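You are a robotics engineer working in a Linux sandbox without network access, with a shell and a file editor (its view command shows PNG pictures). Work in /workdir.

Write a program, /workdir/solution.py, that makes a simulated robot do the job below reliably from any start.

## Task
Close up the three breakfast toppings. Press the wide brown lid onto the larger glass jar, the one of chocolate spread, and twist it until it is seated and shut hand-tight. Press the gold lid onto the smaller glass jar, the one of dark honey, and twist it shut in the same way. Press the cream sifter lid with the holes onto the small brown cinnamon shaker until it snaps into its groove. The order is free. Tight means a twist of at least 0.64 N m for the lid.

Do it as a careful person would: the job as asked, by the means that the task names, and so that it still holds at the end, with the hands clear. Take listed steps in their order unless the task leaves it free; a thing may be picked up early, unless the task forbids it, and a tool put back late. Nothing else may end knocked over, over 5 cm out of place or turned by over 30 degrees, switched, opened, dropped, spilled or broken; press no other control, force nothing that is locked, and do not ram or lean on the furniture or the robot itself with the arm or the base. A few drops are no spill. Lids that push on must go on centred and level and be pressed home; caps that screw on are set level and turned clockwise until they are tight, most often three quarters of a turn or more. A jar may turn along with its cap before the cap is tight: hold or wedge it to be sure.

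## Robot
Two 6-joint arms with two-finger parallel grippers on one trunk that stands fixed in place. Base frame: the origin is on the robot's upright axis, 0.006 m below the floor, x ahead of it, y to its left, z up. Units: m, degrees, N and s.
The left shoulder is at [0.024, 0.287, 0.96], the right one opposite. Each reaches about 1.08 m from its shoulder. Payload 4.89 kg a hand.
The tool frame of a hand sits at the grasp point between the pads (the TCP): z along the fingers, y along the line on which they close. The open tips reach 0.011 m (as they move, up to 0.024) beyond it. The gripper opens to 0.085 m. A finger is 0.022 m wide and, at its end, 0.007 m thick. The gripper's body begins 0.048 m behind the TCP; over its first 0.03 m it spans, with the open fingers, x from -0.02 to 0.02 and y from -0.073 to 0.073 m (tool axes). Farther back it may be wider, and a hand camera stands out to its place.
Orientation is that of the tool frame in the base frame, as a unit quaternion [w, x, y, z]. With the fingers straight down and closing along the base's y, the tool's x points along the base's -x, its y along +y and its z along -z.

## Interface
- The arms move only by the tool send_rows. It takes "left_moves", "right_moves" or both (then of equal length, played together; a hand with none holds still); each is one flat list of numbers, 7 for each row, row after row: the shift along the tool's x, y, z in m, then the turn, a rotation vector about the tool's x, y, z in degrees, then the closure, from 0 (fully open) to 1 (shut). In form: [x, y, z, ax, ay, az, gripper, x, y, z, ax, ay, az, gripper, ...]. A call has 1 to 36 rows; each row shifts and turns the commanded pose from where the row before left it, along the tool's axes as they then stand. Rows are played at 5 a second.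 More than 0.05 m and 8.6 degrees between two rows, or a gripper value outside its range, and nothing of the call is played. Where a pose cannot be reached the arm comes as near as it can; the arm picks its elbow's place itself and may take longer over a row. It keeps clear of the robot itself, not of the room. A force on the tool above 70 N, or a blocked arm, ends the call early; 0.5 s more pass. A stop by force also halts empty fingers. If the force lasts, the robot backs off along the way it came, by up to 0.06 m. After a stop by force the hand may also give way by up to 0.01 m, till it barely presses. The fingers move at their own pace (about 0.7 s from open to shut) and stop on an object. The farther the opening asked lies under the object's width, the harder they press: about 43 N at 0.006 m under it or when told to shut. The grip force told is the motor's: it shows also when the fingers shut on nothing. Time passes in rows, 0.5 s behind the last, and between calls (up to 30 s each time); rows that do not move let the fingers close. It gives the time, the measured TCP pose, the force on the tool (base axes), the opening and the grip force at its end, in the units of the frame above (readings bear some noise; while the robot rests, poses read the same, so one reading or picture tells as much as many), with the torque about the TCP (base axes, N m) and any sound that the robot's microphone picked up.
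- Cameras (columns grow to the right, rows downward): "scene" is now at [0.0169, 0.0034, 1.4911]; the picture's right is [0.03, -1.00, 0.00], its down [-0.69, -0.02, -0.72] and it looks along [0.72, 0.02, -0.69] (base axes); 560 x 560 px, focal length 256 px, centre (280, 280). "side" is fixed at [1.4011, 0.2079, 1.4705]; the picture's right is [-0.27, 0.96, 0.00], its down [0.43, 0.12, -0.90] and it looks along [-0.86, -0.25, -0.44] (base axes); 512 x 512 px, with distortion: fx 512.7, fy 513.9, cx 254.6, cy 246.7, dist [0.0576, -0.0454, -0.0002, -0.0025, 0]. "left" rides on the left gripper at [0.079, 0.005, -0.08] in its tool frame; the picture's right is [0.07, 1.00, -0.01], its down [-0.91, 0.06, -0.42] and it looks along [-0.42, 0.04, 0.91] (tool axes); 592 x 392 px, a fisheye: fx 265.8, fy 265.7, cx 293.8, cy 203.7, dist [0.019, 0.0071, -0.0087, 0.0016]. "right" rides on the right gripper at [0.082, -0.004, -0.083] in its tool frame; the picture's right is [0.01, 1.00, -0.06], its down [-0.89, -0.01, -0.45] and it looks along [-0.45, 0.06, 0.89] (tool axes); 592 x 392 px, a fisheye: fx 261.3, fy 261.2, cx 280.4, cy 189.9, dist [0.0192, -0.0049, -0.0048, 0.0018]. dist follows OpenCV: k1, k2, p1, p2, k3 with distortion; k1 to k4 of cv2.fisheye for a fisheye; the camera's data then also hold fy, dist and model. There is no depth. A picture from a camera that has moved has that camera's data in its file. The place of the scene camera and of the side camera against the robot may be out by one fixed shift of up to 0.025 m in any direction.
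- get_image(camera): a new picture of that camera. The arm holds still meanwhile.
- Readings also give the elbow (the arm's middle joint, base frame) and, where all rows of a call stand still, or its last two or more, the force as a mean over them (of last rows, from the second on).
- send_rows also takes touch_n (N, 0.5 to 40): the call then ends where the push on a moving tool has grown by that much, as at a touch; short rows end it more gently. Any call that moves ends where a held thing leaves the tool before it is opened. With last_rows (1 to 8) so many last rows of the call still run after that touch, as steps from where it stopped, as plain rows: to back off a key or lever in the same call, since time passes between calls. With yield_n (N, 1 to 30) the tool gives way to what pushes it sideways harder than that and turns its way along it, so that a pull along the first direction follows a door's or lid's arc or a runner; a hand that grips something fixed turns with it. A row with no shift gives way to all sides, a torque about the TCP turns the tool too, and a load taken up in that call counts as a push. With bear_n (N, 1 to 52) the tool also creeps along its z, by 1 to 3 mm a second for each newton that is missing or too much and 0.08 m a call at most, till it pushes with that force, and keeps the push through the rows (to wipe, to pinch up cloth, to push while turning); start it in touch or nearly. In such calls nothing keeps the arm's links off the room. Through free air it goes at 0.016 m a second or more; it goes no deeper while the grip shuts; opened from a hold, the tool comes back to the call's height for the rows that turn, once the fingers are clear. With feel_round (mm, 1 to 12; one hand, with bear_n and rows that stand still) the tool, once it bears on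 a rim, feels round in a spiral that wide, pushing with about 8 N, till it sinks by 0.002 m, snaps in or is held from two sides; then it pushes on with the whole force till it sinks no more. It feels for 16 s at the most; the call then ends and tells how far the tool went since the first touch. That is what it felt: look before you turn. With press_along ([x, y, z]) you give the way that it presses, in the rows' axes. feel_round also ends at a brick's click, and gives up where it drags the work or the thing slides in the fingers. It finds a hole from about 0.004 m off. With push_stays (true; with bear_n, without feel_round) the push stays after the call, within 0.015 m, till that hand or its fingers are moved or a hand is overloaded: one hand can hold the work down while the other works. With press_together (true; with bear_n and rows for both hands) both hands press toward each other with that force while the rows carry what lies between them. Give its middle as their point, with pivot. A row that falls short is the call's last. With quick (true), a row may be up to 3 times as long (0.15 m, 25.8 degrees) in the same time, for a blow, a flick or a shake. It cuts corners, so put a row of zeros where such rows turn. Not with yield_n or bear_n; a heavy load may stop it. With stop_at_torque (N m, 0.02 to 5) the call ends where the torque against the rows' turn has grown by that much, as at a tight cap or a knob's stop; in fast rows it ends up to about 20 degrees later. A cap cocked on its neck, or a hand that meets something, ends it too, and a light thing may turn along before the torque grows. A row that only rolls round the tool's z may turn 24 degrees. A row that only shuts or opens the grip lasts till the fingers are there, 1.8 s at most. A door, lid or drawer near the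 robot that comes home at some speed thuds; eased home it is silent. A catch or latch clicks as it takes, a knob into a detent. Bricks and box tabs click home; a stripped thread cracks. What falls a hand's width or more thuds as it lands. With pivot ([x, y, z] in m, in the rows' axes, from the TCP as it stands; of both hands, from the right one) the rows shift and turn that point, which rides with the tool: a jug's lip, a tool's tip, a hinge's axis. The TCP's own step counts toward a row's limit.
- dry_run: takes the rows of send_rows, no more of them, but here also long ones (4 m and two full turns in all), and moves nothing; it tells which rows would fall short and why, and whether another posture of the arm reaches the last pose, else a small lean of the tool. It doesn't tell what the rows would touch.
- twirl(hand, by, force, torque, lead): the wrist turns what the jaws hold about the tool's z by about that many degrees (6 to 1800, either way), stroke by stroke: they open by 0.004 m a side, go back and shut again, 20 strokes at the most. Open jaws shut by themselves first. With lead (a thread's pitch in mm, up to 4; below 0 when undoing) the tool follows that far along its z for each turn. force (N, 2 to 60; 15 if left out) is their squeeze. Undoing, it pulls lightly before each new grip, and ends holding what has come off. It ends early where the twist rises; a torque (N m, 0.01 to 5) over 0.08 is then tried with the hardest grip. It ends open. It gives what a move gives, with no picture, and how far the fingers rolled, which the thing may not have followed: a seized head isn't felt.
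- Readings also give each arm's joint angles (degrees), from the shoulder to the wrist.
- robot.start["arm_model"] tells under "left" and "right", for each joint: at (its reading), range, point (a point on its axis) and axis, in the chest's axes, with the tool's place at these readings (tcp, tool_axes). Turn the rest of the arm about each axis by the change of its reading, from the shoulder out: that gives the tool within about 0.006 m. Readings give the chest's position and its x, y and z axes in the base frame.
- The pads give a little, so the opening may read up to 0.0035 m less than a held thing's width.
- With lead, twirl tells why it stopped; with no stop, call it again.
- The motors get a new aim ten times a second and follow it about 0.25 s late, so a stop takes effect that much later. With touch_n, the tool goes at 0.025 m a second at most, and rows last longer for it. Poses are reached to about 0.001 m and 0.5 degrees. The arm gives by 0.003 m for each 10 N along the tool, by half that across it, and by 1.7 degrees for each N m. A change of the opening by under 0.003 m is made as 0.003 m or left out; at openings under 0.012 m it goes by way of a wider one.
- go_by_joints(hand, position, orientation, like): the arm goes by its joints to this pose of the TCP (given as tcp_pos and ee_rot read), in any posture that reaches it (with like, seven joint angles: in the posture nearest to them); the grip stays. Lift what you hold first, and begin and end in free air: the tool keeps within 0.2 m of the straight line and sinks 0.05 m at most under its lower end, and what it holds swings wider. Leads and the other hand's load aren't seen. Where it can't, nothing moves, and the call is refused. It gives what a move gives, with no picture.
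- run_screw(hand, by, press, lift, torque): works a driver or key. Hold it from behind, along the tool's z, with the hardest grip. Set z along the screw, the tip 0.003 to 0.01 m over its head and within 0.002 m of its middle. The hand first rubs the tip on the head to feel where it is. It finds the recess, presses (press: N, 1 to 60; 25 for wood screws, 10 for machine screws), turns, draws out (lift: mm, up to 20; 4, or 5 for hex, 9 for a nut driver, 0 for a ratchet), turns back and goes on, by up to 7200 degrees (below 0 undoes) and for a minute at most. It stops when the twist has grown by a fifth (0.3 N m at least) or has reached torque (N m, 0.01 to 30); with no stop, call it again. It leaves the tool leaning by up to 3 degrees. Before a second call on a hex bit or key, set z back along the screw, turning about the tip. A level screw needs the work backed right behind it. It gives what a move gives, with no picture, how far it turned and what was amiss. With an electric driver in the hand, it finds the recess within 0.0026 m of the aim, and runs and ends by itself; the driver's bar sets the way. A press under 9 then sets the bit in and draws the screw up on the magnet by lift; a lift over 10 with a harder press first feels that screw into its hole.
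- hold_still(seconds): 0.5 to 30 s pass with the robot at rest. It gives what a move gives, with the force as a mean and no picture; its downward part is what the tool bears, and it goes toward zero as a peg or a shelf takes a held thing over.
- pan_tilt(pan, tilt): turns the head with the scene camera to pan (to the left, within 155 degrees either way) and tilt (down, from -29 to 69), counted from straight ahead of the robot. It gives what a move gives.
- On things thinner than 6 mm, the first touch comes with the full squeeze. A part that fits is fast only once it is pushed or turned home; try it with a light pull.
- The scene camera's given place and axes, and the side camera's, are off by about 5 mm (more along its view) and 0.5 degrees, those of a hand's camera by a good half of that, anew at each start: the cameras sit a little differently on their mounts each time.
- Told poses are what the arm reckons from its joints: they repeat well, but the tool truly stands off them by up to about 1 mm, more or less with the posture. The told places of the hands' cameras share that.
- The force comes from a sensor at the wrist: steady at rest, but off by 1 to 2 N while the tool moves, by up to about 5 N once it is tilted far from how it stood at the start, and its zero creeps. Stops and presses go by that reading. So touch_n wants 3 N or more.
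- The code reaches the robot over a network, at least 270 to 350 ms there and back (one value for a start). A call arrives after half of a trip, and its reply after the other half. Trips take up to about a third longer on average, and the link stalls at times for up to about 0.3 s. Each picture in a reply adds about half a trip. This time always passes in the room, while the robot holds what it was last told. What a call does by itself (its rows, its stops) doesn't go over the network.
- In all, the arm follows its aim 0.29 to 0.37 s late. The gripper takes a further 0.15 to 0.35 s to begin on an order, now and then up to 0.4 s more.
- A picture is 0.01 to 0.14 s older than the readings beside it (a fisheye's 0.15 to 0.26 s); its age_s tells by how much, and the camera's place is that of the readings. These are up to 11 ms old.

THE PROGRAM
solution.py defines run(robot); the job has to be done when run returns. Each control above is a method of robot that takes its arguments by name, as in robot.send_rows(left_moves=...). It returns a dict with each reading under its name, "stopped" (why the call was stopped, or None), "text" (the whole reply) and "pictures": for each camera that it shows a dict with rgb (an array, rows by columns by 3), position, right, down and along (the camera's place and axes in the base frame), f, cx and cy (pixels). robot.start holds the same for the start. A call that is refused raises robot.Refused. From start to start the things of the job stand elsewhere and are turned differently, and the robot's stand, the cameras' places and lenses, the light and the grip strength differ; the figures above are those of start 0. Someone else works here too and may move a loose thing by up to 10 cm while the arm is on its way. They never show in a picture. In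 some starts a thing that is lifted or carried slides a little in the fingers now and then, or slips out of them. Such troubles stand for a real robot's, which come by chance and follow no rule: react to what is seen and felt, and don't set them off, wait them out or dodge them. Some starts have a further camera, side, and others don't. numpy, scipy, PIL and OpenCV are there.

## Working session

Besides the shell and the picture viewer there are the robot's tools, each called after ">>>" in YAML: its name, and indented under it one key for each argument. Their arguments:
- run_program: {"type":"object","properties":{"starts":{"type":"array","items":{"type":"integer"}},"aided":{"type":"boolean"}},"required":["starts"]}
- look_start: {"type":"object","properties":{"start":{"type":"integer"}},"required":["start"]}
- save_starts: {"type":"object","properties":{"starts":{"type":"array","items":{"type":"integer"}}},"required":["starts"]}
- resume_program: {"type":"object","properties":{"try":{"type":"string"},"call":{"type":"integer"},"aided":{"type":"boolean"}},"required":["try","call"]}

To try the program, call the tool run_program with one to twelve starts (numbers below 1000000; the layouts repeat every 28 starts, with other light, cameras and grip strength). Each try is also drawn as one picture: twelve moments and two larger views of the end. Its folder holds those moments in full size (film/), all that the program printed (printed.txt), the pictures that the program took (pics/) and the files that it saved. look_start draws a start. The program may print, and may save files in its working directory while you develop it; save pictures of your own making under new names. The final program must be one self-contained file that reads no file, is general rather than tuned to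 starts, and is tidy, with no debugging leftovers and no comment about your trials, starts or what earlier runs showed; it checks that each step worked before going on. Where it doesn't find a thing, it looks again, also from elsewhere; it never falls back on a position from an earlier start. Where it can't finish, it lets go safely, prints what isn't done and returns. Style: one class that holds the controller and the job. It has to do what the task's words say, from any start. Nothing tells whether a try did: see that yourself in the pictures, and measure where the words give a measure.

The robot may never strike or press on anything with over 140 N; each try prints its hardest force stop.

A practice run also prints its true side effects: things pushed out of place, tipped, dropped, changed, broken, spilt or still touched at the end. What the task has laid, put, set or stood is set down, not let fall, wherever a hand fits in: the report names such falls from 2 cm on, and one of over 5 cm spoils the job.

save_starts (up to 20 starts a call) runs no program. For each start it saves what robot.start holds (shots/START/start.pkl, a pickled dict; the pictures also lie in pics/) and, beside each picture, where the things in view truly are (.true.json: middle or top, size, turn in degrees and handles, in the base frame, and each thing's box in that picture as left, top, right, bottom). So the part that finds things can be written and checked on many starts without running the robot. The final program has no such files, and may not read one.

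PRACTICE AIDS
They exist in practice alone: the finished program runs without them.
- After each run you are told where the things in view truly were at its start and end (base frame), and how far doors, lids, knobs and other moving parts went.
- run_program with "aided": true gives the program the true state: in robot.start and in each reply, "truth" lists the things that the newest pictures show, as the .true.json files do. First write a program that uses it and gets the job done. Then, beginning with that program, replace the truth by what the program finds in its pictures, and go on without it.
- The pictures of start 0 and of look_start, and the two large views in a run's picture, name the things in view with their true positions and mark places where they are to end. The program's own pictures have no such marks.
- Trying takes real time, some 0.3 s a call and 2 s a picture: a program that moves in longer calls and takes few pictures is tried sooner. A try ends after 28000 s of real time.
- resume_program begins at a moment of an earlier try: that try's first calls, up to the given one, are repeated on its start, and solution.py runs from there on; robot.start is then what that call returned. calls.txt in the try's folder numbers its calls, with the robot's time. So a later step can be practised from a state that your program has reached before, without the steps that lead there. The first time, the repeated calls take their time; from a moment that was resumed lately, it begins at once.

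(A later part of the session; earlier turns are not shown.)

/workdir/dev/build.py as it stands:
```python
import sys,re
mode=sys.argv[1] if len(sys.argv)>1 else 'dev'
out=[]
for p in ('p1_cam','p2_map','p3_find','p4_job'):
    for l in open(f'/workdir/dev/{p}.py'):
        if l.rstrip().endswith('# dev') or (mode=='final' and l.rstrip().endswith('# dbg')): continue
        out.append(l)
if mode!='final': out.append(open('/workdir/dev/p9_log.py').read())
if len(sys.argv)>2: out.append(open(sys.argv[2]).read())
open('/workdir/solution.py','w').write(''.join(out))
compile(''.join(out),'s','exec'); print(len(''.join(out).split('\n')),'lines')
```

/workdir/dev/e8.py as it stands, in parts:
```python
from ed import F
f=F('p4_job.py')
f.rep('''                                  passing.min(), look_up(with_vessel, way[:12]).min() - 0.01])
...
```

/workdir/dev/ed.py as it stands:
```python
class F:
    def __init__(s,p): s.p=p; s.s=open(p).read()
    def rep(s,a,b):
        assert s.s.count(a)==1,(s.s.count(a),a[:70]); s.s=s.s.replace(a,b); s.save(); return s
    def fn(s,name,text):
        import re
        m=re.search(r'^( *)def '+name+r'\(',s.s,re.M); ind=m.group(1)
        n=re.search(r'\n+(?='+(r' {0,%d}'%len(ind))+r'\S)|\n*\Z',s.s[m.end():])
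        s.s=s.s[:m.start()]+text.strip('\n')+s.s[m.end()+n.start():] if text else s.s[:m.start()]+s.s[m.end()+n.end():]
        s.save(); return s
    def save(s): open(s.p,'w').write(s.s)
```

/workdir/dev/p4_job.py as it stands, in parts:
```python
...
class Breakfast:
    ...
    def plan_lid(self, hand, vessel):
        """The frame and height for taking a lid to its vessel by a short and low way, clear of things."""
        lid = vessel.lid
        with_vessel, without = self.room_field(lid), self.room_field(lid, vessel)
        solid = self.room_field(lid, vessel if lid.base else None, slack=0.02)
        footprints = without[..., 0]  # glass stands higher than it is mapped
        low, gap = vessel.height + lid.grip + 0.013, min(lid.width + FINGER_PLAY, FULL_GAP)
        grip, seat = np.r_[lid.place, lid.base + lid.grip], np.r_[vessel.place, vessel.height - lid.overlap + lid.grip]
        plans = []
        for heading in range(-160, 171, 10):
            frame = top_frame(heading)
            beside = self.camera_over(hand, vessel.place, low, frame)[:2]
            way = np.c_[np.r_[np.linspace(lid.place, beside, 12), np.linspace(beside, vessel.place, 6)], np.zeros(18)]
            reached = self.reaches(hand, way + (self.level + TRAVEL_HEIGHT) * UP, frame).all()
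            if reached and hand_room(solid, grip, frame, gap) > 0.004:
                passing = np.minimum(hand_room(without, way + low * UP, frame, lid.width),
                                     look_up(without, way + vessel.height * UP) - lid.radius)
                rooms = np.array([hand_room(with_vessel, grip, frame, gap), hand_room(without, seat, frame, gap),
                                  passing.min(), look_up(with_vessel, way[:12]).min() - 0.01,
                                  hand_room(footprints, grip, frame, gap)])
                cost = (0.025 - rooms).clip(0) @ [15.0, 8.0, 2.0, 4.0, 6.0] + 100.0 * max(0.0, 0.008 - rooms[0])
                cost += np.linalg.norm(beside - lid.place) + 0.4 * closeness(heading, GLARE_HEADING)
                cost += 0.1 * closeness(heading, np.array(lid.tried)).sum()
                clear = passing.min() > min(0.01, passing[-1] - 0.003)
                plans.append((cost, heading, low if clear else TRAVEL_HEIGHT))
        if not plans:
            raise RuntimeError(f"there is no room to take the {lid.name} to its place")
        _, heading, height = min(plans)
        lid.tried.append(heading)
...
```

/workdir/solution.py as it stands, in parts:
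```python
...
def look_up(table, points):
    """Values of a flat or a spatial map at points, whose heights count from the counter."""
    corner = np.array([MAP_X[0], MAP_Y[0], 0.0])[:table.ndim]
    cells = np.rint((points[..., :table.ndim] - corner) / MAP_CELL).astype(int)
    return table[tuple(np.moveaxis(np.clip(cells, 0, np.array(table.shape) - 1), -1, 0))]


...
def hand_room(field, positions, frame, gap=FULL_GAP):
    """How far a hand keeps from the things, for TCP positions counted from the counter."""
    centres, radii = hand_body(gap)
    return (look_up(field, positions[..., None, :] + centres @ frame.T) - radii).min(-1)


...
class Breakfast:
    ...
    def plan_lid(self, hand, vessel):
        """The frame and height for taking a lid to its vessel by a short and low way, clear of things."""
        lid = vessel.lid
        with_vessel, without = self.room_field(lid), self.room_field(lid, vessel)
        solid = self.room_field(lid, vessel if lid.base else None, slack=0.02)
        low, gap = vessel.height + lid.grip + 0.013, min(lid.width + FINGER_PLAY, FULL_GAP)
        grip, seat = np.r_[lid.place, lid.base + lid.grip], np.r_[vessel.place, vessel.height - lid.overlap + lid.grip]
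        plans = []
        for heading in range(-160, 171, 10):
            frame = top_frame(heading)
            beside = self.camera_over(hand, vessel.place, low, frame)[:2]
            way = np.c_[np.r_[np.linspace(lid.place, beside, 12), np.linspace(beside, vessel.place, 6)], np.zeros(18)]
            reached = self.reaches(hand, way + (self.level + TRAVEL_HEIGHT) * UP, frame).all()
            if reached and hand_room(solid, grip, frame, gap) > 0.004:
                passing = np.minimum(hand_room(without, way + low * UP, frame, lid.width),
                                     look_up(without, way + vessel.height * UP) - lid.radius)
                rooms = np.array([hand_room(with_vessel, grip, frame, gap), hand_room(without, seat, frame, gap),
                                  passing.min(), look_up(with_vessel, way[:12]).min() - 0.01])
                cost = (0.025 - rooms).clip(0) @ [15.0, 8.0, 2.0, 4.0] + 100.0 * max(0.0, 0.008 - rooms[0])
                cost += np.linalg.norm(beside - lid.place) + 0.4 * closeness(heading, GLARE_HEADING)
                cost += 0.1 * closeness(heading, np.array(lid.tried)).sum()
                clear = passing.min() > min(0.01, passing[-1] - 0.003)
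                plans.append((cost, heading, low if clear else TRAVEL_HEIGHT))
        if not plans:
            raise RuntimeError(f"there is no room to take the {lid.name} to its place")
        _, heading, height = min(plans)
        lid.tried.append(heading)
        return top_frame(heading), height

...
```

```bash
cd /workdir/dev && python - <<'E'
from ed import F
f=F('p4_job.py')
f.rep('''                                  passing.min(), look_up(with_vessel, way[:12]).min() - 0.01,
                                  hand_room(footprints, grip, frame, gap)])
                cost = (0.025 - rooms).clip(0) @ [15.0, 8.0, 2.0, 4.0, 6.0] + 100.0 * max(0.0, 0.008 - rooms[0])''','''                                  passing.min(), look_up(with_vessel, way[:12]).min() - 0.01])
                cost = (0.025 - rooms).clip(0) @ [15.0, 8.0, 2.0, 4.0] + 100.0 * max(0.0, 0.008 - rooms[0])''')
f.rep('''        footprints = without[..., 0]  # glass stands higher than it is mapped
''','')
E
python build.py final && diff final_029.py ../solution.py; sed -n 1,330p p4_job.py
```

```text
1418 lines
446c446
<     honey = vessel("honey jar", 0.035, 0.096, 0.0695, lid=gold, grip=0.047, top_grip=0.069, looks=looks(
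---
>     honey = vessel("honey jar", 0.035, 0.096, 0.0695, lid=gold, grip=0.047, top_grip=0.066, looks=looks(
590c590,591
< # grips: the opening beyond a thing's width, the width's tolerance, and the TCP over the sifter's foot
---
> # grips: the opening beyond a thing's width, the width's tolerance, the TCP over the sifter's foot,
> # and how far the fingertips reach past the lid by which a jar is carried
593a595
> TIPS_PAST_LID = 0.008
1241,1242c1243,1244
<         """Carries a jar, gripped from above, just clear of the counter."""
<         hand, frame, held, grip = plan.hand, plan.frame, jar, jar.top_grip
---
>         """Carries a jar just clear of the counter, gripped from above: by its lid if that is shut."""
>         hand, frame, held, grip = plan.hand, plan.frame, jar, jar.top_grip * UP
1245c1247,1249
<             grip = jar.height - held.overlap - tip_reach(held.width) * frame[2, 2] + 0.011 * frame[2, 0]
---
>             lower_edge = jar.height - held.overlap
>             grip = (lower_edge - tip_reach(held.width) * frame[2, 2] + 0.011 * frame[2, 0]) * UP
>             grip += TIPS_PAST_LID * frame[:, 2]
1250c1254
<         if self.feel(hand, self.at(jar.place, grip), frame, force=4.0):
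---
>         if self.feel(hand, self.at(jar.place, 0.0) + grip, frame, force=4.0):
1257,1258c1261,1262
<             self.move(hand, self.at(jar.place, grip + JAR_LIFT), pace=0.004)
<             self.move(hand, *[self.at(place, grip + JAR_LIFT) for place in plan.way[1:]], frame=frame, pace=0.015)
---
>             self.move(hand, self.at(jar.place, JAR_LIFT) + grip, pace=0.004)
>             self.move(hand, *[self.at(place, JAR_LIFT) + grip for place in plan.way[1:]], frame=frame, pace=0.015)
1260,1261c1264,1265
<             jar.place = self.position(hand)[:2]
<             self.feel(hand, self.at(jar.place, grip - 0.007), pace=0.0015, force=3.5)
---
>             jar.place = (self.position(hand) - grip)[:2]
>             self.feel(hand, self.at(jar.place, -0.007) + grip, pace=0.0015, force=3.5)
from p3_find import *  # dev


# ---------------------------------------------------------------- the robot and the job

# x, y of the high views that give a first measure of the counter's height
FIRST_OUTLOOKS = [(0.48, -0.22), (0.58, -0.32), (0.5, -0.42)]
# x, y, height, heading, outward lean: together these views cover the counter from many sides
OUTLOOKS = {
    "left": [(0.52, 0.14, 0.17, 70, 0), (0.48, 0.30, 0.21, 0, 0), (0.49, 0.42, 0.22, -70, 0),
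             (0.62, 0.29, 0.20, -80, 0), (0.70, 0.14, 0.19, -150, 20)],
    "right": [(0.52, -0.33, 0.20, 0, 0), (0.60, -0.08, 0.17, -50, 0), (0.76, 0.0, 0.20, 15, 10),
              (0.78, -0.46, 0.20, 40, 0), (0.72, -0.32, 0.17, 70, 0), (0.58, -0.27, 0.20, 110, 0),
              (0.83, -0.2, 0.19, 135, 15), (0.85, 0.0, 0.19, 165, 35)]}

# close looks: the hands' frames and heights, and the heading at which glare hides a lid's edge
LOOKING_FRAMES = {"left": top_frame(70.0), "right": top_frame(-120.0)}
LOOKING_HEIGHTS = {"left": 0.185, "right": 0.16}
GLARE_HEADING = -128.0

# the arms: TCP to wrist, the farthest reach of upper arm and forearm, and the wrists' range of roll
WRIST_LENGTH = 0.242
MOST_STRETCH = 0.80
MIDDLE_HEADINGS = {"left": -10.0, "right": 15.0}
MOST_ROLL = 170.0

# heights over the counter
TRAVEL_HEIGHT = 0.16
OVER_HOLDING_HAND = 0.22
JAR_LIFT = 0.015

# grips: the opening beyond a thing's width, the width's tolerance, the TCP over the sifter's foot,
# and how far the fingertips reach past the lid by which a jar is carried
FINGER_PLAY = 0.014
WIDTH_PLAY = 0.0075
GRIP_OVER_BAND = 0.026
TIPS_PAST_LID = 0.008

# twisting: a lid is shut once it has run down its thread and bears a twist (N m) well over 0.64
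HALF_STROKE = 32.0
LEAST_TURN = 150.0
TIGHT_TWIST = 0.95

# planning: where both hands reach well, and the charge for moving the other jar aside
WORK_AREA = (0.65, -0.15)
PARKING_COST = 0.35
ATTEMPTS = 3


class Breakfast:
    """Drives both arms and closes the three toppings. A step that fails raises RuntimeError."""

    def __init__(self, robot):
        self.robot = robot
        self.reading = robot.start
        self.shoulders = {hand: np.add(robot.start["chest position"], robot.start["arm_model"][hand]["point"][0])
                          for hand in HANDS}
        self.closure = dict.fromkeys(HANDS, 0.0)
        self.left_is_sideways = False
        self.mounts = dict.fromkeys(HANDS, np.zeros(6))
        self.level = min(self.position(hand)[2] for hand in HANDS) - 0.24
        self.counter = np.ones(MAP_PLACES.shape[:2], bool)
        self.free = None
        self.clutter = None
        self.eyes = {}
        self.close_views = []
        self.shaker, *self.jars = self.vessels = job_things()
        self.things = [vessel.lid for vessel in self.vessels] + list(self.vessels)
        self.way_out = None
        self.loads = {}
        self.sounds = []

    # ------------------------------------------------------------ readings

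    def call(self, control, **arguments):
        self.reading = getattr(self.robot, control)(**arguments)
        self.sounds.append(str(self.reading.get("heard", "")))
        return self.reading["stopped"]

    def position(self, hand):
        return np.array(self.reading[f"{hand}_tcp_pos"], float)

    def height(self, hand):
        return self.position(hand)[2] - self.level

    def frame(self, hand):
        return Rotation.from_quat(np.roll(self.reading[f"{hand}_ee_rot"], -1)).as_matrix()

    def unwound(self, hand, heading):
        """The same heading within the wrist's range."""
        return near_angle(heading, 135.0 if hand == "left" and self.left_is_sideways else MIDDLE_HEADINGS[hand])

    def heading(self, hand):
        return self.unwound(hand, swing_and_heading(self.frame(hand))[1])

    def gap(self, hand):
        return self.reading[f"{hand}_finger_gap"]

    def moment(self, hand):
        return np.array(self.reading[f"{hand}_moment"], float)

    def twist(self):
        return self.moment("right")[2]

    def heard(self, word):
        return any(word in sound for sound in self.sounds)

    def at(self, place, height):
        """The point at a height over a place of the counter."""
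        return np.array([place[0], place[1], self.level + height])

    # ------------------------------------------------------------ moving

    def play(self, hand, steps, **options):
        """Plays steps (shift and turn) with the hand's closure; tells why they were stopped."""
        for first in range(0, len(steps), 36):
            rows = [float(value) for step in steps[first:first + 36] for value in (*step, self.closure[hand])]
            stopped = self.call("send_rows", **{f"{hand}_moves": rows}, **options)
            if stopped:
                return stopped
        return None

    def stay(self, hand, rows, **options):
        return self.play(hand, np.zeros((rows, 6)), **options)

    def nudge(self, hand, *shifts, **options):
        """Plays small shifts that are given in the base's axes."""
        return self.play(hand, [np.r_[shift @ self.frame(hand), 0.0, 0.0, 0.0] for shift in shifts], **options)

    def roll(self, angles, **options):
        """Turns the right hand clockwise about its fingers, by an angle in each row."""
        return self.play("right", [[0.0, 0.0, 0.0, 0.0, 0.0, angle] for angle in angles], **options)

    def steps_through(self, hand, positions, frame, pace):
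        """Steps through positions; the frame is reached at the first, within the wrist's range."""
        def unfolded(position, axes):
            swing, heading = swing_and_heading(axes)
            return np.r_[position, swing, self.unwound(hand, heading)]

        axes = self.frame(hand)
        pose = unfolded(self.position(hand), axes)
        steps = []
        for goal in [unfolded(position, axes if frame is None else frame) for position in positions]:
            change = goal - pose
            count = int(np.ceil(max(np.linalg.norm(change[:3]) / pace,
                                    (np.linalg.norm(change[3:6]) + abs(change[6])) / 8.4, 1)))
            for _ in range(count):
                pose = pose + change / count
                following = turned(pose[3:6]) @ top_frame(pose[6])
                steps.append(np.r_[axes.T @ change[:3] / count, turn_between(axes, following)])
                axes = following
        return steps

    def move(self, hand, *positions, frame=None, pace=0.04):
        """Moves through free air and checks that the hand got there."""
        stopped = self.play(hand, self.steps_through(hand, positions, frame, pace) + [np.zeros(6)])
        if stopped or np.linalg.norm(self.position(hand) - positions[-1]) > 0.01:
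            raise RuntimeError(f"the {hand} hand fell short: {stopped or 'it is off its aim'}")

    def feel(self, hand, position, frame=None, pace=0.005, force=5.0):
        """Moves slowly and tells whether the hand touched something on the way."""
        return bool(self.play(hand, self.steps_through(hand, [position], frame, pace), touch_n=force))

    def rise(self, hand, height, pace=0.03):
        if self.height(hand) < height - 0.005:
            self.move(hand, self.at(self.position(hand), height), pace=pace)

    def travel(self, hand, position, frame):
        """Goes to a high pose, over the things on the counter."""
        self.rise(hand, min(TRAVEL_HEIGHT, position[2] - self.level))
        self.move(hand, position, frame=frame)

    def rest(self, hand):
        """Takes a hand out of the other's way."""
        if hand == "right":
            position, frame = self.at((0.52, -0.5), 0.24), top_frame(np.clip(self.heading(hand), 0, 135))
        else:
            position = self.at((0.55, 0.4), 0.3)
            frame = side_frame(5.0) if self.left_is_sideways else top_frame(np.clip(self.heading(hand), -90, 0))
        if np.linalg.norm(self.position(hand) - position) > 0.02:
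            self.travel(hand, position, frame)

    def bring_in(self, hand, sideways=False):
        """Rests the other hand; the left arm takes its posture for work from above or from the side."""
        self.rest("left" if hand == "right" else "right")
        if hand == "left" and sideways != self.left_is_sideways:
            postures = [(self.at((0.5, 0.25), 0.3), top_frame(0.0), [0, 0, 0, 85, 80, 90, 0]),
                        (self.at((0.57, 0.25), 0.3), side_frame(-30.0), [0, 0, 0, 90, -15, -60, -15])]
            self.travel(hand, *postures[not sideways][:2])
            position, frame, joints = postures[sideways]
            quaternion = np.roll(Rotation.from_matrix(frame).as_quat(), 1)
            self.call("go_by_joints", hand=hand, position=position.tolist(), orientation=quaternion.tolist(),
                      like=joints)
            self.left_is_sideways = sideways

    def open(self, hand, gap=FULL_GAP):
        self.closure[hand] = max(0.0, 1.0 - gap / FULL_GAP)
        self.stay(hand, 1)

    def shut(self, hand, thing):
        """Grips a thing and checks its width."""
        self.closure[hand] = 1.0
        self.stay(hand, 2)
        if abs(self.gap(hand) - thing.width) > WIDTH_PLAY:
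            width = self.gap(hand)
            self.open(hand)
            raise RuntimeError(f"the fingers shut to {width:.3f} m on the {thing.name}")

    # ------------------------------------------------------------ reach and room

    def arm_plane(self, hand, positions, frame):
        """The heading of the arm's plane, and the wrist's distance and height in it."""
        wrist = positions - WRIST_LENGTH * frame[:, 2] - self.shoulders[hand]
        distance = np.maximum(np.hypot(wrist[..., 0], wrist[..., 1]), 0.14)
        aside = np.arcsin(0.134 / distance) * np.sign(self.shoulders[hand][1])
        return np.degrees(np.arctan2(wrist[..., 1], wrist[..., 0]) + aside), distance * np.cos(aside), wrist[..., 2]

    def reaches(self, hand, positions, frame, most=MOST_STRETCH):
        """Whether the arm reaches poses with its elbow still bent and its wrist within range."""
        heading, distance, height = self.arm_plane(hand, positions, frame)
        slope = np.arctan2(frame[2, 2], toward(heading) @ frame[:, 2])
        sideways = frame[2, 2] > -0.3
        link = -0.1 if sideways else 0.1
        stretch = np.hypot(distance + link * np.sin(slope), height - link * np.cos(slope))
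        roll = near_angle(swing_and_heading(frame)[1], MIDDLE_HEADINGS[hand]) - heading
        return (stretch > 0.22) & (stretch < most) & (sideways | (np.abs(roll) < MOST_ROLL))

    def arm_room(self, hand, field, positions, frame):
        """How far a slanted hand and the housings of its wrist keep from the things."""
        across = toward(self.arm_plane(hand, positions, frame)[0] + 90.0)
        link = np.cross(across, frame[:, 2])
        link /= np.linalg.norm(link, axis=-1, keepdims=True)
        wrist, outward = positions - WRIST_LENGTH * frame[:, 2], across * np.sign(self.shoulders[hand][1])
        rooms = [look_up(field, wrist + back * link + aside * outward) - 0.05
                 for back, aside in ((0.05, 0.0), (0.125, 0.0), (0.1, 0.07), (0.1, 0.15))]
        return np.min(rooms + [hand_room(field, positions, frame)], axis=0)

    def last_heading(self, position, frame):
        """The farthest that the right wrist turns anticlockwise near a pose."""
        return float(self.arm_plane("right", position, frame)[0]) + MOST_ROLL

    def standing(self, *but):
        """The job's things that are known to stand on the counter, but for some."""
        but += tuple(load.lid for load in self.loads.values())
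        return [thing for thing in self.things
                if thing.place is not None and not any(thing is other for other in but)]

    def room_field(self, *ignored, slack=0.0):
        """The distance from the clutter, shrunk by a slack, and from the job's things but the ignored."""
        field = self.clutter + slack
        for thing in self.standing(*ignored):
            aside = np.linalg.norm(MAP_PLACES - thing.place, axis=-1, keepdims=True) - thing.radius
            over = MAP_Z - thing.base - thing.looks.circles[:, 1].max()
            inside = np.maximum(aside, over).clip(max=0)
            field = np.minimum(field, np.hypot(aside.clip(0), over.clip(0)) + inside)
        return field

    def jar_frames(self, hand, place):
        """The frames, slanted where the arm needs it, in which a hand gets over a jar."""
        options = itertools.product((35.0, 45.0, 20.0, 0.0), (160.0, 145.0, 175.0, 125.0))
        frames = [top_frame(heading, lean) for lean, heading in options]
        return [frame for frame in frames if self.reaches(hand, self.at(place, TRAVEL_HEIGHT), frame, 0.807)]

    def jar_hand(self, place):
        """The hand that looks at a jar: the right one, or the left one beyond its reach."""
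        return "left" if place[1] < self.shoulders["left"][1] and not self.jar_frames("right", place) else "right"

    # ------------------------------------------------------------ looking

    def view_of(self, hand, picture):
        view = make_view(hand, picture, self.position(hand), self.frame(hand), self.gap(hand))
        correct_view(view, self.mounts[hand])
        return view

    def picture(self, hand):
        reply = self.robot.get_image(camera=hand)
        self.sounds.append(str(reply.get("heard", "")))
        return self.view_of(hand, reply["pictures"][hand])

    def look(self, hand):
        view = self.picture(hand)
        add_tint(view, self.level)
        return view

    def look_round(self, hand, higher=0.0):
        """Views of the hand's side of the counter."""
        self.bring_in(hand)
        views = []
        for x, y, height, heading, lean in OUTLOOKS[hand]:
            position = self.at((x, y), height + higher)
            self.travel(hand, position, top_frame(heading, lean, heading_of(position - self.shoulders[hand])))
            views.append(self.look(hand))
        return views

    def camera_over(self, hand, place, height, frame):
        """The TCP position that puts the camera straight over a place."""
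        return self.at(place - (frame @ self.eyes[hand])[:2], height)

    def unclaimed(self, thing, near=(0.0, 0.0), within=np.inf):
        """The cells of the map near a place where no other thing of the job stands."""
        cells = self.counter & (np.abs(MAP_Y) < 0.53) & (np.linalg.norm(MAP_PLACES - near, axis=-1) < within)
        for other in self.standing(thing):
            cells &= np.linalg.norm(MAP_PLACES - other.place, axis=-1) > 0.05
        return cells

    def sightings(self, thing, view, near, base):
        """The outlines in a view that fit a thing whose foot is at some height near a place."""
        cells = self.unclaimed(thing, near, 0.14) if base == 0 else np.linalg.norm(MAP_PLACES - near, axis=-1) < 0.04
        guesses = candidates(thing.looks, [view], self.level + base, cells)
        if any(np.linalg.norm(guess - near) < 0.03 for guess in guesses):
            guesses.append(near)
        fits = [fit_outline(thing.looks, view, self.at(guess, base)) for guess in guesses]
        return [fit for fit in fits if fit.support > 0.45 and abs(fit.grow) < 0.003]

    def spot(self, thing, view, near):
        """The place at which a view shows a thing standing near a place, or None."""
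        fits = self.sightings(thing, view, near, thing.base)
        fits.sort(key=lambda fit: 3.0 * np.linalg.norm(fit.foot[:2] - near) - fit.support)
        return fits[0].foot[:2] if fits else None

    def confirm(self, hand, thing, within):
        """Takes another look at a thing from where the hand is, to see that it is still there."""
        before, seen = thing.place, self.spot(thing, self.look(hand), thing.place)
        if seen is not None:
            thing.place = seen
        if seen is None or np.linalg.norm(seen - before) > within:
            raise RuntimeError(f"the {thing.name} is no longer where it was")

    def look_down_on(self, hand, place, upright=True):
        """A view from over a place, with upright fingers if wished and within reach; or None."""
```

```bash
cd /workdir/dev && sed -n 330,620p p4_job.py
```

```text
        """A view from over a place, with upright fingers if wished and within reach; or None."""
        height = LOOKING_HEIGHTS[hand]
        for frame in [LOOKING_FRAMES[hand]] * upright + self.jar_frames(hand, place):
            for position in (self.camera_over(hand, place, height, frame), self.at(place, height)):
                if self.reaches(hand, position, frame, 0.81):
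                    self.bring_in(hand)
                    self.travel(hand, position, frame)
                    return self.look(hand)
        return None

    def close_look(self, hand, thing, guess):
        """Follows a guess till the camera stands straight over the thing; gives its place or None."""
        is_jar = any(thing is jar for jar in self.jars)
        for _ in range(3):
            view = self.look_down_on(self.jar_hand(guess) if is_jar else hand, guess, upright=not is_jar)
            if view is None:
                return None
            place = self.spot(thing, view, guess)
            if place is not None and np.linalg.norm(place - guess) < 0.008:
                self.close_views.append(view)
                return place
            if place is None:
                nearby = self.unclaimed(thing, guess, 0.14)
                place = next(iter(candidates(thing.looks, [view], self.level, nearby)), guess)
                if np.linalg.norm(place - guess) < 0.015:
                    return None
            guess = place
        return None

    def guesses(self, thing, views):
        """Where a thing may stand: on the counter, with bare counter round it."""
        return candidates(thing.looks, views, self.level, self.unclaimed(thing) * island_weights(views, self.level))

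    def find(self, hand, thing, views=None):
        """Measures where a thing stands now; where it isn't as expected, looks round for it."""
        def trials():
            if thing.place is not None:
                yield thing.place
            if views:
                yield from self.guesses(thing, views)
            yield from self.guesses(thing, self.look_round(hand, 0.02))

        for guess in trials():
            place = self.close_look(hand, thing, guess)
            if place is not None:
                thing.place = place
                return
        raise RuntimeError(f"the {thing.name} is not to be seen")

    def touch_counter(self, hand, free):
        """The counter's height as the fingertips feel it on a bare spot."""
        room = np.minimum(ndimage.distance_transform_edt(free, MAP_CELL), 0.09)
        points = np.dstack([MAP_PLACES, np.full(free.shape, self.level + TRAVEL_HEIGHT)])
        merit = room * self.reaches(hand, points, top_frame(0.0), 0.72)
        merit -= 0.02 * np.linalg.norm(points - self.position(hand), axis=-1)
        place = MAP_PLACES[np.unravel_index(merit.argmax(), merit.shape)]
        field = self.room_field()
        frame = top_frame(max(range(165, -30, -15),
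                              key=lambda heading: min(hand_room(field, np.r_[place, 0.011], top_frame(heading)), 0.04)))
        self.bring_in(hand)
        self.travel(hand, self.at(place, TRAVEL_HEIGHT), frame)
        self.move(hand, self.at(place, 0.03), frame=frame, pace=0.03)
        if not self.feel(hand, self.at(place, -0.005), frame, pace=0.0015, force=4.0):
            raise RuntimeError("the counter is not where the cameras put it")
        level = self.position(hand)[2] - tip_reach(FULL_GAP)
        self.rise(hand, TRAVEL_HEIGHT)
        return level

    def survey(self):
        """Calibrates the hand cameras, measures the counter and maps what stands on it."""
        views = []
        for place in FIRST_OUTLOOKS:
            self.move("right", np.r_[place, self.robot.start["right_tcp_pos"][2]], frame=top_frame(0.0))
            views.append(self.picture("right"))
        self.level = rough_counter_height(views)
        views = self.look_round("left") + self.look_round("right")
        self.adopt_calibration(views, touched=False)
        weights = island_weights(views, self.level)
        for thing in self.things:
            thing.place = next(iter(candidates(thing.looks, views, self.level, self.unclaimed(thing) * weights)), None)
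            if thing.looks.glass:
                self.find("right", thing, views)
        known = [(thing.place, thing.radius) for thing in self.standing()]
        self.counter, self.free, heights = clutter_map(views + self.close_views, self.level, known)
        self.clutter = distance_field(heights)
        self.level = self.touch_counter("right", self.free & (self.room_field()[..., 0] > 0))
        self.adopt_calibration(views, touched=True)

    def adopt_calibration(self, views, touched):
        mounts, level, misfit = calibrate(views, self.level, touched)
        if misfit > 0.001:
            raise RuntimeError("the hand cameras do not agree on the counter")
        self.mounts, self.level = mounts, level
        self.eyes = {view.camera: view.tool.T @ (view.position - view.tcp) for view in views}

    # ------------------------------------------------------------ handling lids

    def plan_lid(self, hand, vessel):
        """The frame and height for taking a lid to its vessel by a short and low way, clear of things."""
        lid = vessel.lid
        with_vessel, without = self.room_field(lid), self.room_field(lid, vessel)
        solid = self.room_field(lid, vessel if lid.base else None, slack=0.02)
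        low, gap = vessel.height + lid.grip + 0.013, min(lid.width + FINGER_PLAY, FULL_GAP)
        grip, seat = np.r_[lid.place, lid.base + lid.grip], np.r_[vessel.place, vessel.height - lid.overlap + lid.grip]
        plans = []
        for heading in range(-160, 171, 10):
            frame = top_frame(heading)
            beside = self.camera_over(hand, vessel.place, low, frame)[:2]
            way = np.c_[np.r_[np.linspace(lid.place, beside, 12), np.linspace(beside, vessel.place, 6)], np.zeros(18)]
            reached = self.reaches(hand, way + (self.level + TRAVEL_HEIGHT) * UP, frame).all()
            if reached and hand_room(solid, grip, frame, gap) > 0.004:
                passing = np.minimum(hand_room(without, way + low * UP, frame, lid.width),
                                     look_up(without, way + vessel.height * UP) - lid.radius)
                rooms = np.array([hand_room(with_vessel, grip, frame, gap), hand_room(without, seat, frame, gap),
                                  passing.min(), look_up(with_vessel, way[:12]).min() - 0.01])
                cost = (0.025 - rooms).clip(0) @ [15.0, 8.0, 2.0, 4.0] + 100.0 * max(0.0, 0.008 - rooms[0])
                cost += np.linalg.norm(beside - lid.place) + 0.4 * closeness(heading, GLARE_HEADING)
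                cost += 0.1 * closeness(heading, np.array(lid.tried)).sum()
                clear = passing.min() > min(0.01, passing[-1] - 0.003)
                plans.append((cost, heading, low if clear else TRAVEL_HEIGHT))
        if not plans:
            raise RuntimeError(f"there is no room to take the {lid.name} to its place")
        _, heading, height = min(plans)
        lid.tried.append(heading)
        return top_frame(heading), height

    def pick_lid(self, hand, lid, frame):
        """Grips a lid and measures how it sits in the fingers."""
        self.closure[hand] = max(0.0, 1.0 - (lid.width + FINGER_PLAY) / FULL_GAP)
        self.travel(hand, self.at(lid.place, max(TRAVEL_HEIGHT, lid.base + 0.07)), frame)
        for within, height in ((0.012, lid.height + 0.035), (0.005, lid.grip)):
            self.confirm(hand, lid, within)
            if self.feel(hand, self.at(lid.place, lid.base + height), frame):
                raise RuntimeError(f"the hand met something beside the {lid.name}")
        before = self.position(hand)
        self.shut(hand, lid)
        view = self.look(hand)
        fit = fit_outline(lid.looks, view, self.at(view.tcp, lid.base))
        foot = view.tool.T @ (fit.foot - view.tcp)
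        print("|picked", lid.name[:3], round(self.heading(hand)), round(fit.support, 2), end=" ")  # dbg
        pushed = np.linalg.norm((view.tcp - before) / [0.003, 0.003, 0.007]) > 1.0
        if pushed or fit.support < 0.35 or np.linalg.norm(foot[:2]) > 0.004:
            raise RuntimeError(f"the {lid.name} sits badly in the fingers")
        self.loads[hand] = SimpleNamespace(lid=lid, view=view, gripped=fit.foot, foot=foot)

    def check_load(self, hand):
        """Measures how far the lid has slid along the fingers, and checks that it is still level."""
        load = self.loads[hand]
        view, top = load.view, load.gripped + load.lid.height * UP
        border = project(view, outline(load.lid.looks, load.gripped, view.position, 0.001))
        shifts = picture_slide(view, self.picture(hand), border)
        if np.abs(shifts).max() > 1: print("|slid", *shifts, end=" ")  # dbg
        if np.ptp(shifts) > 4 or self.gap(hand) < load.lid.width - WIDTH_PLAY:
            raise RuntimeError(f"the {load.lid.name} has turned in the fingers")
        rise = 0.001 * np.mean(shifts) / (project(view, top + 0.001 * UP) - project(view, top))[1]
        load.foot = view.tool.T @ (load.gripped + rise * UP - view.tcp)

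    def depth(self, hand, vessel):
        """How far the held lid reaches under its vessel's rim."""
        return vessel.height - self.height(hand) - (self.frame(hand) @ self.loads[hand].foot)[2]

    def lid_lies_on(self, hand, vessel):
        """Whether a lid that was taken before has come to lie on its vessel; if so, measures where."""
        lid = vessel.lid
        lid.base = 0.0
        if vessel.lid_on or not lid.tried or vessel.place is None:
            return False
        view = self.look_down_on(hand, vessel.place)
        fits = [fit for depth in (0.0, 0.8 * lid.overlap) if view
                for fit in self.sightings(lid, view, vessel.place, vessel.height - depth)]
        if fits:
            foot = min(fits, key=lambda fit: abs(fit.grow)).foot
            lid.place, lid.base = foot[:2], foot[2] - self.level
            print("|lies on", np.round(foot, 4), end=" ")  # dbg
        return bool(fits)

    def set_lid_on(self, hand, vessel):
        """Fetches a vessel's lid and lowers it, level and centred, over the rim."""
        lid = vessel.lid
        if not lid.base:
            self.find(hand, lid)
        frame, height = self.plan_lid(hand, vessel)
        self.pick_lid(hand, lid, frame)
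        frame = self.loads[hand].view.tool
        self.move(hand, self.at(lid.place, height), self.camera_over(hand, vessel.place, height, frame), pace=0.02)
        if self.gap(hand) < lid.width - WIDTH_PLAY:
            raise RuntimeError(f"the {lid.name} has left the fingers")
        self.confirm(hand, vessel, 0.015)
        over_rim = self.at(vessel.place, vessel.height + 0.011) - frame @ self.loads[hand].foot
        self.move(hand, self.at(over_rim, height), over_rim, frame=frame, pace=0.02)
        self.check_load(hand)
        self.sounds.clear()
        if not self.nudge(hand, *[-0.0015 * UP] * 26, touch_n=4.0):
            raise RuntimeError(f"the {vessel.name} is not under the lid")
        self.check_load(hand)
        print("|d", round(self.depth(hand, vessel) * 1000, 1), end=" ")  # dbg
        if self.depth(hand, vessel) < 0.45 * lid.overlap:
            self.tap_in(hand, vessel)

    def tap_in(self, hand, vessel):
        """Taps a lid that sits on the rim and steps toward the contact, till it drops over the rim."""
        rim, step = self.height(hand), np.zeros(3)
        for _ in range(14):
            self.nudge(hand, (rim + 0.002 - self.height(hand) + 0.003 * step.any()) * UP, 0 * UP, step, 0 * UP)
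            unloaded = self.moment(hand)
            self.nudge(hand, *[(rim - 0.003 - self.height(hand)) / 3 * UP] * 3, 0 * UP, 0 * UP)
            step = np.cross(UP, self.moment(hand) - unloaded)
            print("t", end="")  # dbg
            if self.height(hand) < rim - 0.0018 or self.heard("snap"):
                return
            rim = max(rim, self.height(hand))
            step *= 0.0008 / (np.linalg.norm(step) + 1e-9)
        raise RuntimeError(f"the {vessel.lid.name} does not go over the rim")

    def ease_off(self, hand):
        """Takes the push off the tool."""
        self.stay(hand, 5, bear_n=1.0)

    def leave_lid(self, hand, vessel):
        """Lets go of a lid that sits on its vessel, which from now on looks like that lid."""
        lid = self.loads.pop(hand).lid
        lid.place, vessel.lid_on = None, True
        vessel.looks = looks(lid.looks.circles + [0.0, vessel.height - lid.overlap], lid.looks.tints)
        self.open(hand, self.gap(hand) + FINGER_PLAY)
        self.rise(hand, TRAVEL_HEIGHT)
        self.closure[hand] = 0.0
        self.look(hand)  # dbg

    def put_down(self, hand):
        """Sets what a hand has picked up down where it came from."""
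        load = self.loads.pop(hand, None)
        if load:
            self.stay(hand, 3)
        if load and self.gap(hand) > 0.001:
            home = load.view.tcp
            if np.linalg.norm((self.position(hand) - home)[:2]) > 0.01:
                self.travel(hand, self.at(home, self.height(hand) + load.lid.overlap + 0.01), load.view.tool)
                self.move(hand, home + 0.025 * UP, pace=0.02)
            self.feel(hand, home - 0.005 * UP, pace=0.002, force=4.0)

    # ------------------------------------------------------------ the shaker

    def grip_over_band(self, shaker):
        """Shifts the grip up the sifter lid, so that the fingertips can press on its wide band."""
        height = shaker.height - self.depth("left", shaker) + GRIP_OVER_BAND
        self.open("left", shaker.lid.width + FINGER_PLAY)
        self.nudge("left", (height - self.height("left")) * UP, 0 * UP)
        self.shut("left", shaker.lid)

    def close_shaker(self, shaker):
        """Presses the sifter lid onto the shaker till it snaps."""
        if not self.lid_lies_on("left", shaker):
            self.find("left", shaker)
        self.set_lid_on("left", shaker)
        self.grip_over_band(shaker)
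        for force in (25.0, 40.0, 52.0):
            if not self.heard("snap"):
                self.stay("left", 6, bear_n=force)
                print("|f", force, end=" ")  # dbg
        if not self.heard("snap"):
            self.nudge("left", *[-0.001 * UP] * 3)
        self.ease_off("left")
        print("|end", round((shaker.height + GRIP_OVER_BAND - self.height("left")) * 1000, 1), end=" ")  # dbg
        if not self.heard("snap"):
            del self.loads["left"]
            raise RuntimeError("the sifter lid did not snap in")
        shaker.shut = True
        self.leave_lid("left", shaker)

    # ------------------------------------------------------------ the jars

    def find_jars(self, jar):
        """Measures anew where a jar and its loose lid stand, and the other two if they are to be seen."""
        for thing in [each.lid for each in self.jars if not each.lid_on] + self.jars:
            try:
                self.find("right", thing)
            except RuntimeError:
                if thing is jar or thing is jar.lid:
                    raise

    def holding_costs(self, jar, spots, field):
        """For each spot, the cost and the left hand's heading of the best way to work on a jar there."""
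        headings = np.arange(-85.0, -10.0, 10.0)
        costs = []
        for heading in headings:
            side, top = side_frame(heading), top_frame(heading + 180.0)
            grips = spots + jar.grip * UP
            rooms = [hand_room(field, grips - back * side[:, 2], side) for back in (0.0, 0.035, 0.07)]
            rooms += [hand_room(field, spots + (jar.height + 0.004) * UP, top_frame(heading + 180.0 + turn))
                      for turn in (-HALF_STROKE, 0.0, HALF_STROKE)]
            room = np.min(rooms, axis=0)
```

```bash
cd /workdir/dev && sed -n 620,880p p4_job.py
```

```text
            room = np.min(rooms, axis=0)
            lifted = spots + self.level * UP
            possible = ((room > 0.012) & self.reaches("left", lifted + jar.grip * UP, side, 0.808)
                        & self.reaches("right", lifted + TRAVEL_HEIGHT * UP, top)
                        & self.reaches("right", lifted + OVER_HOLDING_HAND * UP - 0.082 * top[:, 0], top, 0.81))
            cost = 4.0 * (0.025 - room).clip(0) + 0.0003 * abs(heading + 45.0)
            costs.append(np.where(possible, cost, np.inf))
        return np.min(costs, axis=0), headings[np.argmin(costs, axis=0)]

    def carrying_costs(self, hand, jar, spots, field, frame):
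        """The cost of gripping a jar at the middle spot and carrying it low to each other one."""
        middle = (len(spots) // 2,) * 2
        floor = np.minimum(field[..., 0], ndimage.distance_transform_edt(self.free, MAP_CELL) + 0.02)
        for_arm = self.arm_room(hand, field, spots + jar.top_grip * UP, frame)
        room = np.minimum(look_up(floor, spots) - jar.radius, for_arm)
        passable = ((np.minimum(room, for_arm[middle]) > 0.008)
                    & self.reaches(hand, spots + (self.level + TRAVEL_HEIGHT) * UP, frame))
        toll = 0.01 + (0.04 - room).clip(0) + 4.0 * (0.02 - room).clip(0)
        failed = sum(np.linalg.norm(turn_between(frame, tried)) < 20.0 for tried in jar.tried)
        gripping = 10.0 * max(0.0, 0.03 - for_arm[middle]) + 0.5 * failed
        return way_costs(np.where(passable, toll, np.inf), middle) + gripping

    @staticmethod
    def spots_round(jar):
        """A grid of spots on the counter with a jar at its middle."""
        offsets = np.arange(-42, 43) * 0.01
        return level_grid(*(jar.place[:, None] + offsets), 0.0)

    def crowding_costs(self, jar):
        """For each spot round a jar, the cost of standing it there, near lids that are still to be taken."""
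        spots = self.spots_round(jar)[..., :2]
        costs = np.zeros(spots.shape[:2])
        for lid in self.standing(*self.vessels):
            distances = np.linalg.norm(spots - lid.place, axis=-1)
            costs += np.where(distances > 0.1, 6.0 * (0.135 - distances).clip(0), np.inf)
        return costs

    def plan_carry(self, jar, goal_costs, *ignored):
        """The cheapest carry of a jar to one of the spots round it, each with its own cost, or None."""
        spots, field = self.spots_round(jar), self.room_field(jar, *ignored, slack=0.01)
        plans = []
        for hand, handicap in (("right", 0.0), ("left", 0.2)):
            for frame in self.jar_frames(hand, jar.place):
                costs = self.carrying_costs(hand, jar, spots, field, frame)
                totals = costs + goal_costs + handicap + 0.004 * len(plans)
                goal = np.unravel_index(totals.argmin(), totals.shape)
                if np.isfinite(totals[goal]):
                    way = [spots[cell][:2].astype(float) for cell in cheapest_way(costs, goal)]
                    plans.append(SimpleNamespace(cost=totals[goal], hand=hand, frame=frame, goal=goal, way=way))
        return min(plans, key=lambda plan: plan.cost, default=None)

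    def plan_work(self, jar, *ignored):
        """The carry to a spot where both hands can work on a jar, with the left hand's heading, or None."""
        costs, headings = self.holding_costs(jar, self.spots_round(jar), self.room_field(jar, jar.lid, *ignored))
        middle = (len(costs) // 2,) * 2
        if np.isfinite(costs[middle]):
            return SimpleNamespace(cost=0.0, way=[jar.place], heading=headings[middle])
        plan = self.plan_carry(jar, 2.0 * ndimage.maximum_filter(costs, 3) + self.crowding_costs(jar), *ignored)
        if plan:
            plan.heading = headings[plan.goal]
        return plan

    def plan_parking(self, other, jar):
        """The carry that takes the other jar out of a jar's way, with the cost of both carries, or None."""
        work = self.plan_work(jar, other)
        if not work or other.place is None:
            return None
        needed = work.way + [work.way[-1] - back * toward(work.heading)[:2] for back in (0.06, 0.12, 0.18)]
        distances = np.linalg.norm(self.spots_round(other)[..., None, :2] - np.array(needed), axis=-1).min(-1)
        costs = np.where(distances > 0.11, 5.0 * (0.145 - distances).clip(0), np.inf)
        return self.plan_carry(other, costs + self.crowding_costs(other) + work.cost + PARKING_COST)

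    def carry_jar(self, jar, plan):
        """Carries a jar just clear of the counter, gripped from above: by its lid if that is shut."""
        hand, frame, held, grip = plan.hand, plan.frame, jar, jar.top_grip * UP
        print("|carry", hand[0], jar.name[:3], len(plan.way), end=" ")  # dbg
        if jar.shut:
            held = jar.lid
            lower_edge = jar.height - held.overlap
            grip = (lower_edge - tip_reach(held.width) * frame[2, 2] + 0.011 * frame[2, 0]) * UP
            grip += TIPS_PAST_LID * frame[:, 2]
        self.bring_in(hand)
        self.travel(hand, self.at(jar.place, TRAVEL_HEIGHT), frame)
        self.confirm(hand, jar, 0.008)
        self.move(hand, self.at(jar.place, jar.height + 0.036), frame=frame)
        if self.feel(hand, self.at(jar.place, 0.0) + grip, frame, force=4.0):
            jar.tried.append(frame)
            raise RuntimeError(f"the hand met something at the {jar.name}")
        self.shut(hand, held)
        print("g%.1f" % (1000 * self.gap(hand)), end=" ")  # dbg
        if jar.home is None:
            jar.home = jar.place
        try:
            self.move(hand, self.at(jar.place, JAR_LIFT) + grip, pace=0.004)
            self.move(hand, *[self.at(place, JAR_LIFT) + grip for place in plan.way[1:]], frame=frame, pace=0.015)
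            self.look(hand)  # dbg
        finally:
            jar.place = (self.position(hand) - grip)[:2]
            self.feel(hand, self.at(jar.place, -0.007) + grip, pace=0.0015, force=3.5)
            print("g%.1f" % (1000 * self.gap(hand)), "z%.0f" % (1000 * (self.height(hand) - grip[2])), end=" ")  # dbg
            self.open(hand)
            self.rise(hand, TRAVEL_HEIGHT, pace=0.015)
        self.confirm(hand, jar, 0.008)

    def bring_to_work(self, jar, other):
        """Sees to it that both hands can work on a jar, and chooses the left hand's heading."""
        plan = self.plan_work(jar)
        cost = plan.cost if plan else np.inf
        parking = self.plan_parking(other, jar) if cost > PARKING_COST else None
        if parking and parking.cost < cost and len(parking.way) > 1:
            self.carry_jar(other, parking)
            plan = self.plan_work(jar)
        if not plan:
            raise RuntimeError(f"there is no room to hold the {jar.name}")
        if len(plan.way) > 1:
            self.carry_jar(jar, plan)
        jar.heading = plan.heading

    def put_back(self, jar):
        """Carries a jar back to where it stood."""
        self.find_jars(jar)
        plan = self.plan_carry(jar, 30.0 * np.linalg.norm(self.spots_round(jar)[..., :2] - jar.home, axis=-1))
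        if plan and len(plan.way) > 1:
            self.carry_jar(jar, plan)
        if np.linalg.norm(jar.place - jar.home) > 0.03:
            raise RuntimeError(f"the way back is barred for the {jar.name}")
        jar.home = None

    def hold_jar(self, jar):
        """Grips a jar from the side with the left hand while the right camera watches it."""
        side, top = side_frame(jar.heading), top_frame(jar.heading + 180.0)

        def grip(back):
            return self.at(jar.place, jar.grip) - back * side[:, 2]

        self.bring_in("left", sideways=True)
        self.travel("left", self.at(grip(0.07), 0.19), side)
        self.move("left", self.at(grip(0.07), 0.14), frame=side)
        if self.feel("left", grip(0.07), side):
            raise RuntimeError(f"the left hand met something beside the {jar.name}")
        self.move("right", self.camera_over("right", jar.place, OVER_HOLDING_HAND, top), frame=top)
        self.confirm("right", jar, 0.01)
        self.way_out = grip(0.07)
        self.move("left", grip(0.055), frame=side)
        if self.feel("left", grip(0.003), side):
            raise RuntimeError(f"the left hand met the {jar.name} too early")
        self.shut("left", jar)
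        self.confirm("right", jar, 0.01)

    def release_jar(self):
        self.open("left")
        if self.way_out is not None:
            self.move("left", self.way_out, pace=0.015)
            self.way_out = None

    def tighten(self, jar):
        """Presses on the held jar's lid and turns it clockwise, stroke by stroke, till it is tight."""
        lid, middle = jar.lid, jar.heading + 180.0
        centre = self.at(jar.place, jar.height - lid.overlap + lid.grip + 0.002)
        first, last = min(middle + HALF_STROKE, self.last_heading(centre, top_frame(0.0))), middle - HALF_STROKE
        self.move("right", self.at(jar.place, 0.2) * 0.7 + 0.3 * self.position("right"), centre + 0.035 * UP,
                  frame=top_frame(middle), pace=0.025)
        if self.feel("right", centre, top_frame(middle)):
            raise RuntimeError(f"the fingers met the top of the {lid.name}")
        snug = False
        for _ in range(20):
            self.move("right", centre, frame=top_frame(first))
            zero = self.twist()
            self.shut("right", lid)
            if not snug:
                count = int((first - last) / (6.0 if jar.turn + first - last < 240.0 else 2.0)) + 1
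                snug = bool(self.roll([0.0, 0.0] + [(first - last) / count] * count, bear_n=12.0, stop_at_torque=0.35))
            while snug and self.heading("right") > last and self.twist() - zero < TIGHT_TWIST:
                self.roll([1.5])
            jar.turn += first - self.heading("right")
            twist = self.twist() - zero
            if twist > 0.2: print("|%.0f:%.2f" % (jar.turn, twist), end=" ")  # dbg
            self.play("right", [[0, 0, -0.001, 0, 0, -twist]] * 2)
            self.open("right", lid.width + FINGER_PLAY)
            if twist >= TIGHT_TWIST:
                if jar.turn < LEAST_TURN:
                    raise RuntimeError(f"the {lid.name} jams before it is seated")
                jar.shut = True
                self.look("right")  # dbg
                self.look("left")  # dbg
                return
        raise RuntimeError(f"the {lid.name} does not get tight")

    def close_jar(self, jar, other):
        """Presses a jar's lid on and twists it tight."""
        if not self.lid_lies_on("right", jar):
            self.find_jars(jar)
            self.bring_to_work(jar, other)
        if not jar.lid_on:
            self.set_lid_on("right", jar)
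            self.stay("right", 8, bear_n=12.0)
            self.ease_off("right")
            self.check_load("right")
            print("|pressed", round(self.depth("right", jar) * 1000, 1), end=" ")  # dbg
            if self.depth("right", jar) < 0.5 * jar.lid.overlap:
                raise RuntimeError(f"the {jar.lid.name} did not go onto the neck")
            self.leave_lid("right", jar)
            self.confirm("right", jar, 0.01)
        self.hold_jar(jar)
        self.tighten(jar)
        self.let_go()

    # ------------------------------------------------------------ the whole job

    def let_go(self):
        """Sets down what the hands hold and takes them clear."""
        steps = [(self.put_down, "right"), (self.open, "right"), (self.rise, "right", TRAVEL_HEIGHT),
                 (self.put_down, "left"), (self.release_jar,), (self.rest, "right"), (self.rest, "left")]
        for step, *arguments in steps:
            try:
                step(*arguments)
            except (RuntimeError, self.robot.Refused) as trouble:
                print(f"While letting go: {trouble}.")

    def attempt(self, step, *arguments):
        """Tries a step a few times and tells whether it worked; after a failure the hands go clear."""
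        for _ in range(ATTEMPTS):
            try:
                step(*arguments)
                return True
            except (RuntimeError, ValueError, self.robot.Refused) as trouble:
                print(f"Setback: {trouble}.")
                self.let_go()
        return False

    def do_what_is_left(self):
        """Closes each vessel that is still open, and puts back the jars that were moved for it."""
        if not self.shaker.shut:
            self.attempt(self.close_shaker, self.shaker)
        for jar, other in (self.jars, self.jars[::-1]):
            if not jar.shut:
                self.attempt(self.close_jar, jar, other)
            for each in (jar, other):
                if each.home is not None:
                    self.attempt(self.put_back, each)

    def run(self):
        if self.attempt(self.survey):
            self.jars.sort(key=lambda jar: np.linalg.norm(jar.place - WORK_AREA))
            for _ in range(2):
                self.do_what_is_left()
            self.let_go()
        for vessel in self.vessels:
            if not vessel.shut:
                print(f"Not done: the {vessel.name} is not shut.")
            if vessel.home is not None:
                print(f"Not done: the {vessel.name} is not back in its place.")


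def run(robot):
    Breakfast(robot).run()
```

```bash
cd /workdir/dev && python build.py dev && ls ../runs | tail -30 && grep -l "carry . cho" ../runs/*/printed.txt | tail -20
```

```text
1464 lines
025_start82
026_start57
026_start58
026_start60
026_start62
026_start63
026_start65
026_start70
026_start71
026_start72
026_start73
026_start76
026_start83
027_start0
027_start3
028_start5
028_start8
029_start1008
029_start10098
029_start11112
029_start12116
029_start2019
029_start3029
029_start4040
029_start5050
029_start6069
029_start7078
029_start8089
029_start9095
030_start67
../runs/024_start18/printed.txt
../runs/024_start19/printed.txt
../runs/024_start41/printed.txt
../runs/024_start49/printed.txt
../runs/025_start67/printed.txt
../runs/025_start68/printed.txt
../runs/025_start69/printed.txt
../runs/025_start74/printed.txt
../runs/025_start75/printed.txt
../runs/025_start79/printed.txt
../runs/025_start82/printed.txt
../runs/026_start62/printed.txt
../runs/026_start63/printed.txt
../runs/026_start65/printed.txt
../runs/026_start70/printed.txt
../runs/026_start73/printed.txt
../runs/026_start76/printed.txt
../runs/026_start83/printed.txt
../runs/027_start0/printed.txt
../runs/028_start8/printed.txt
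```

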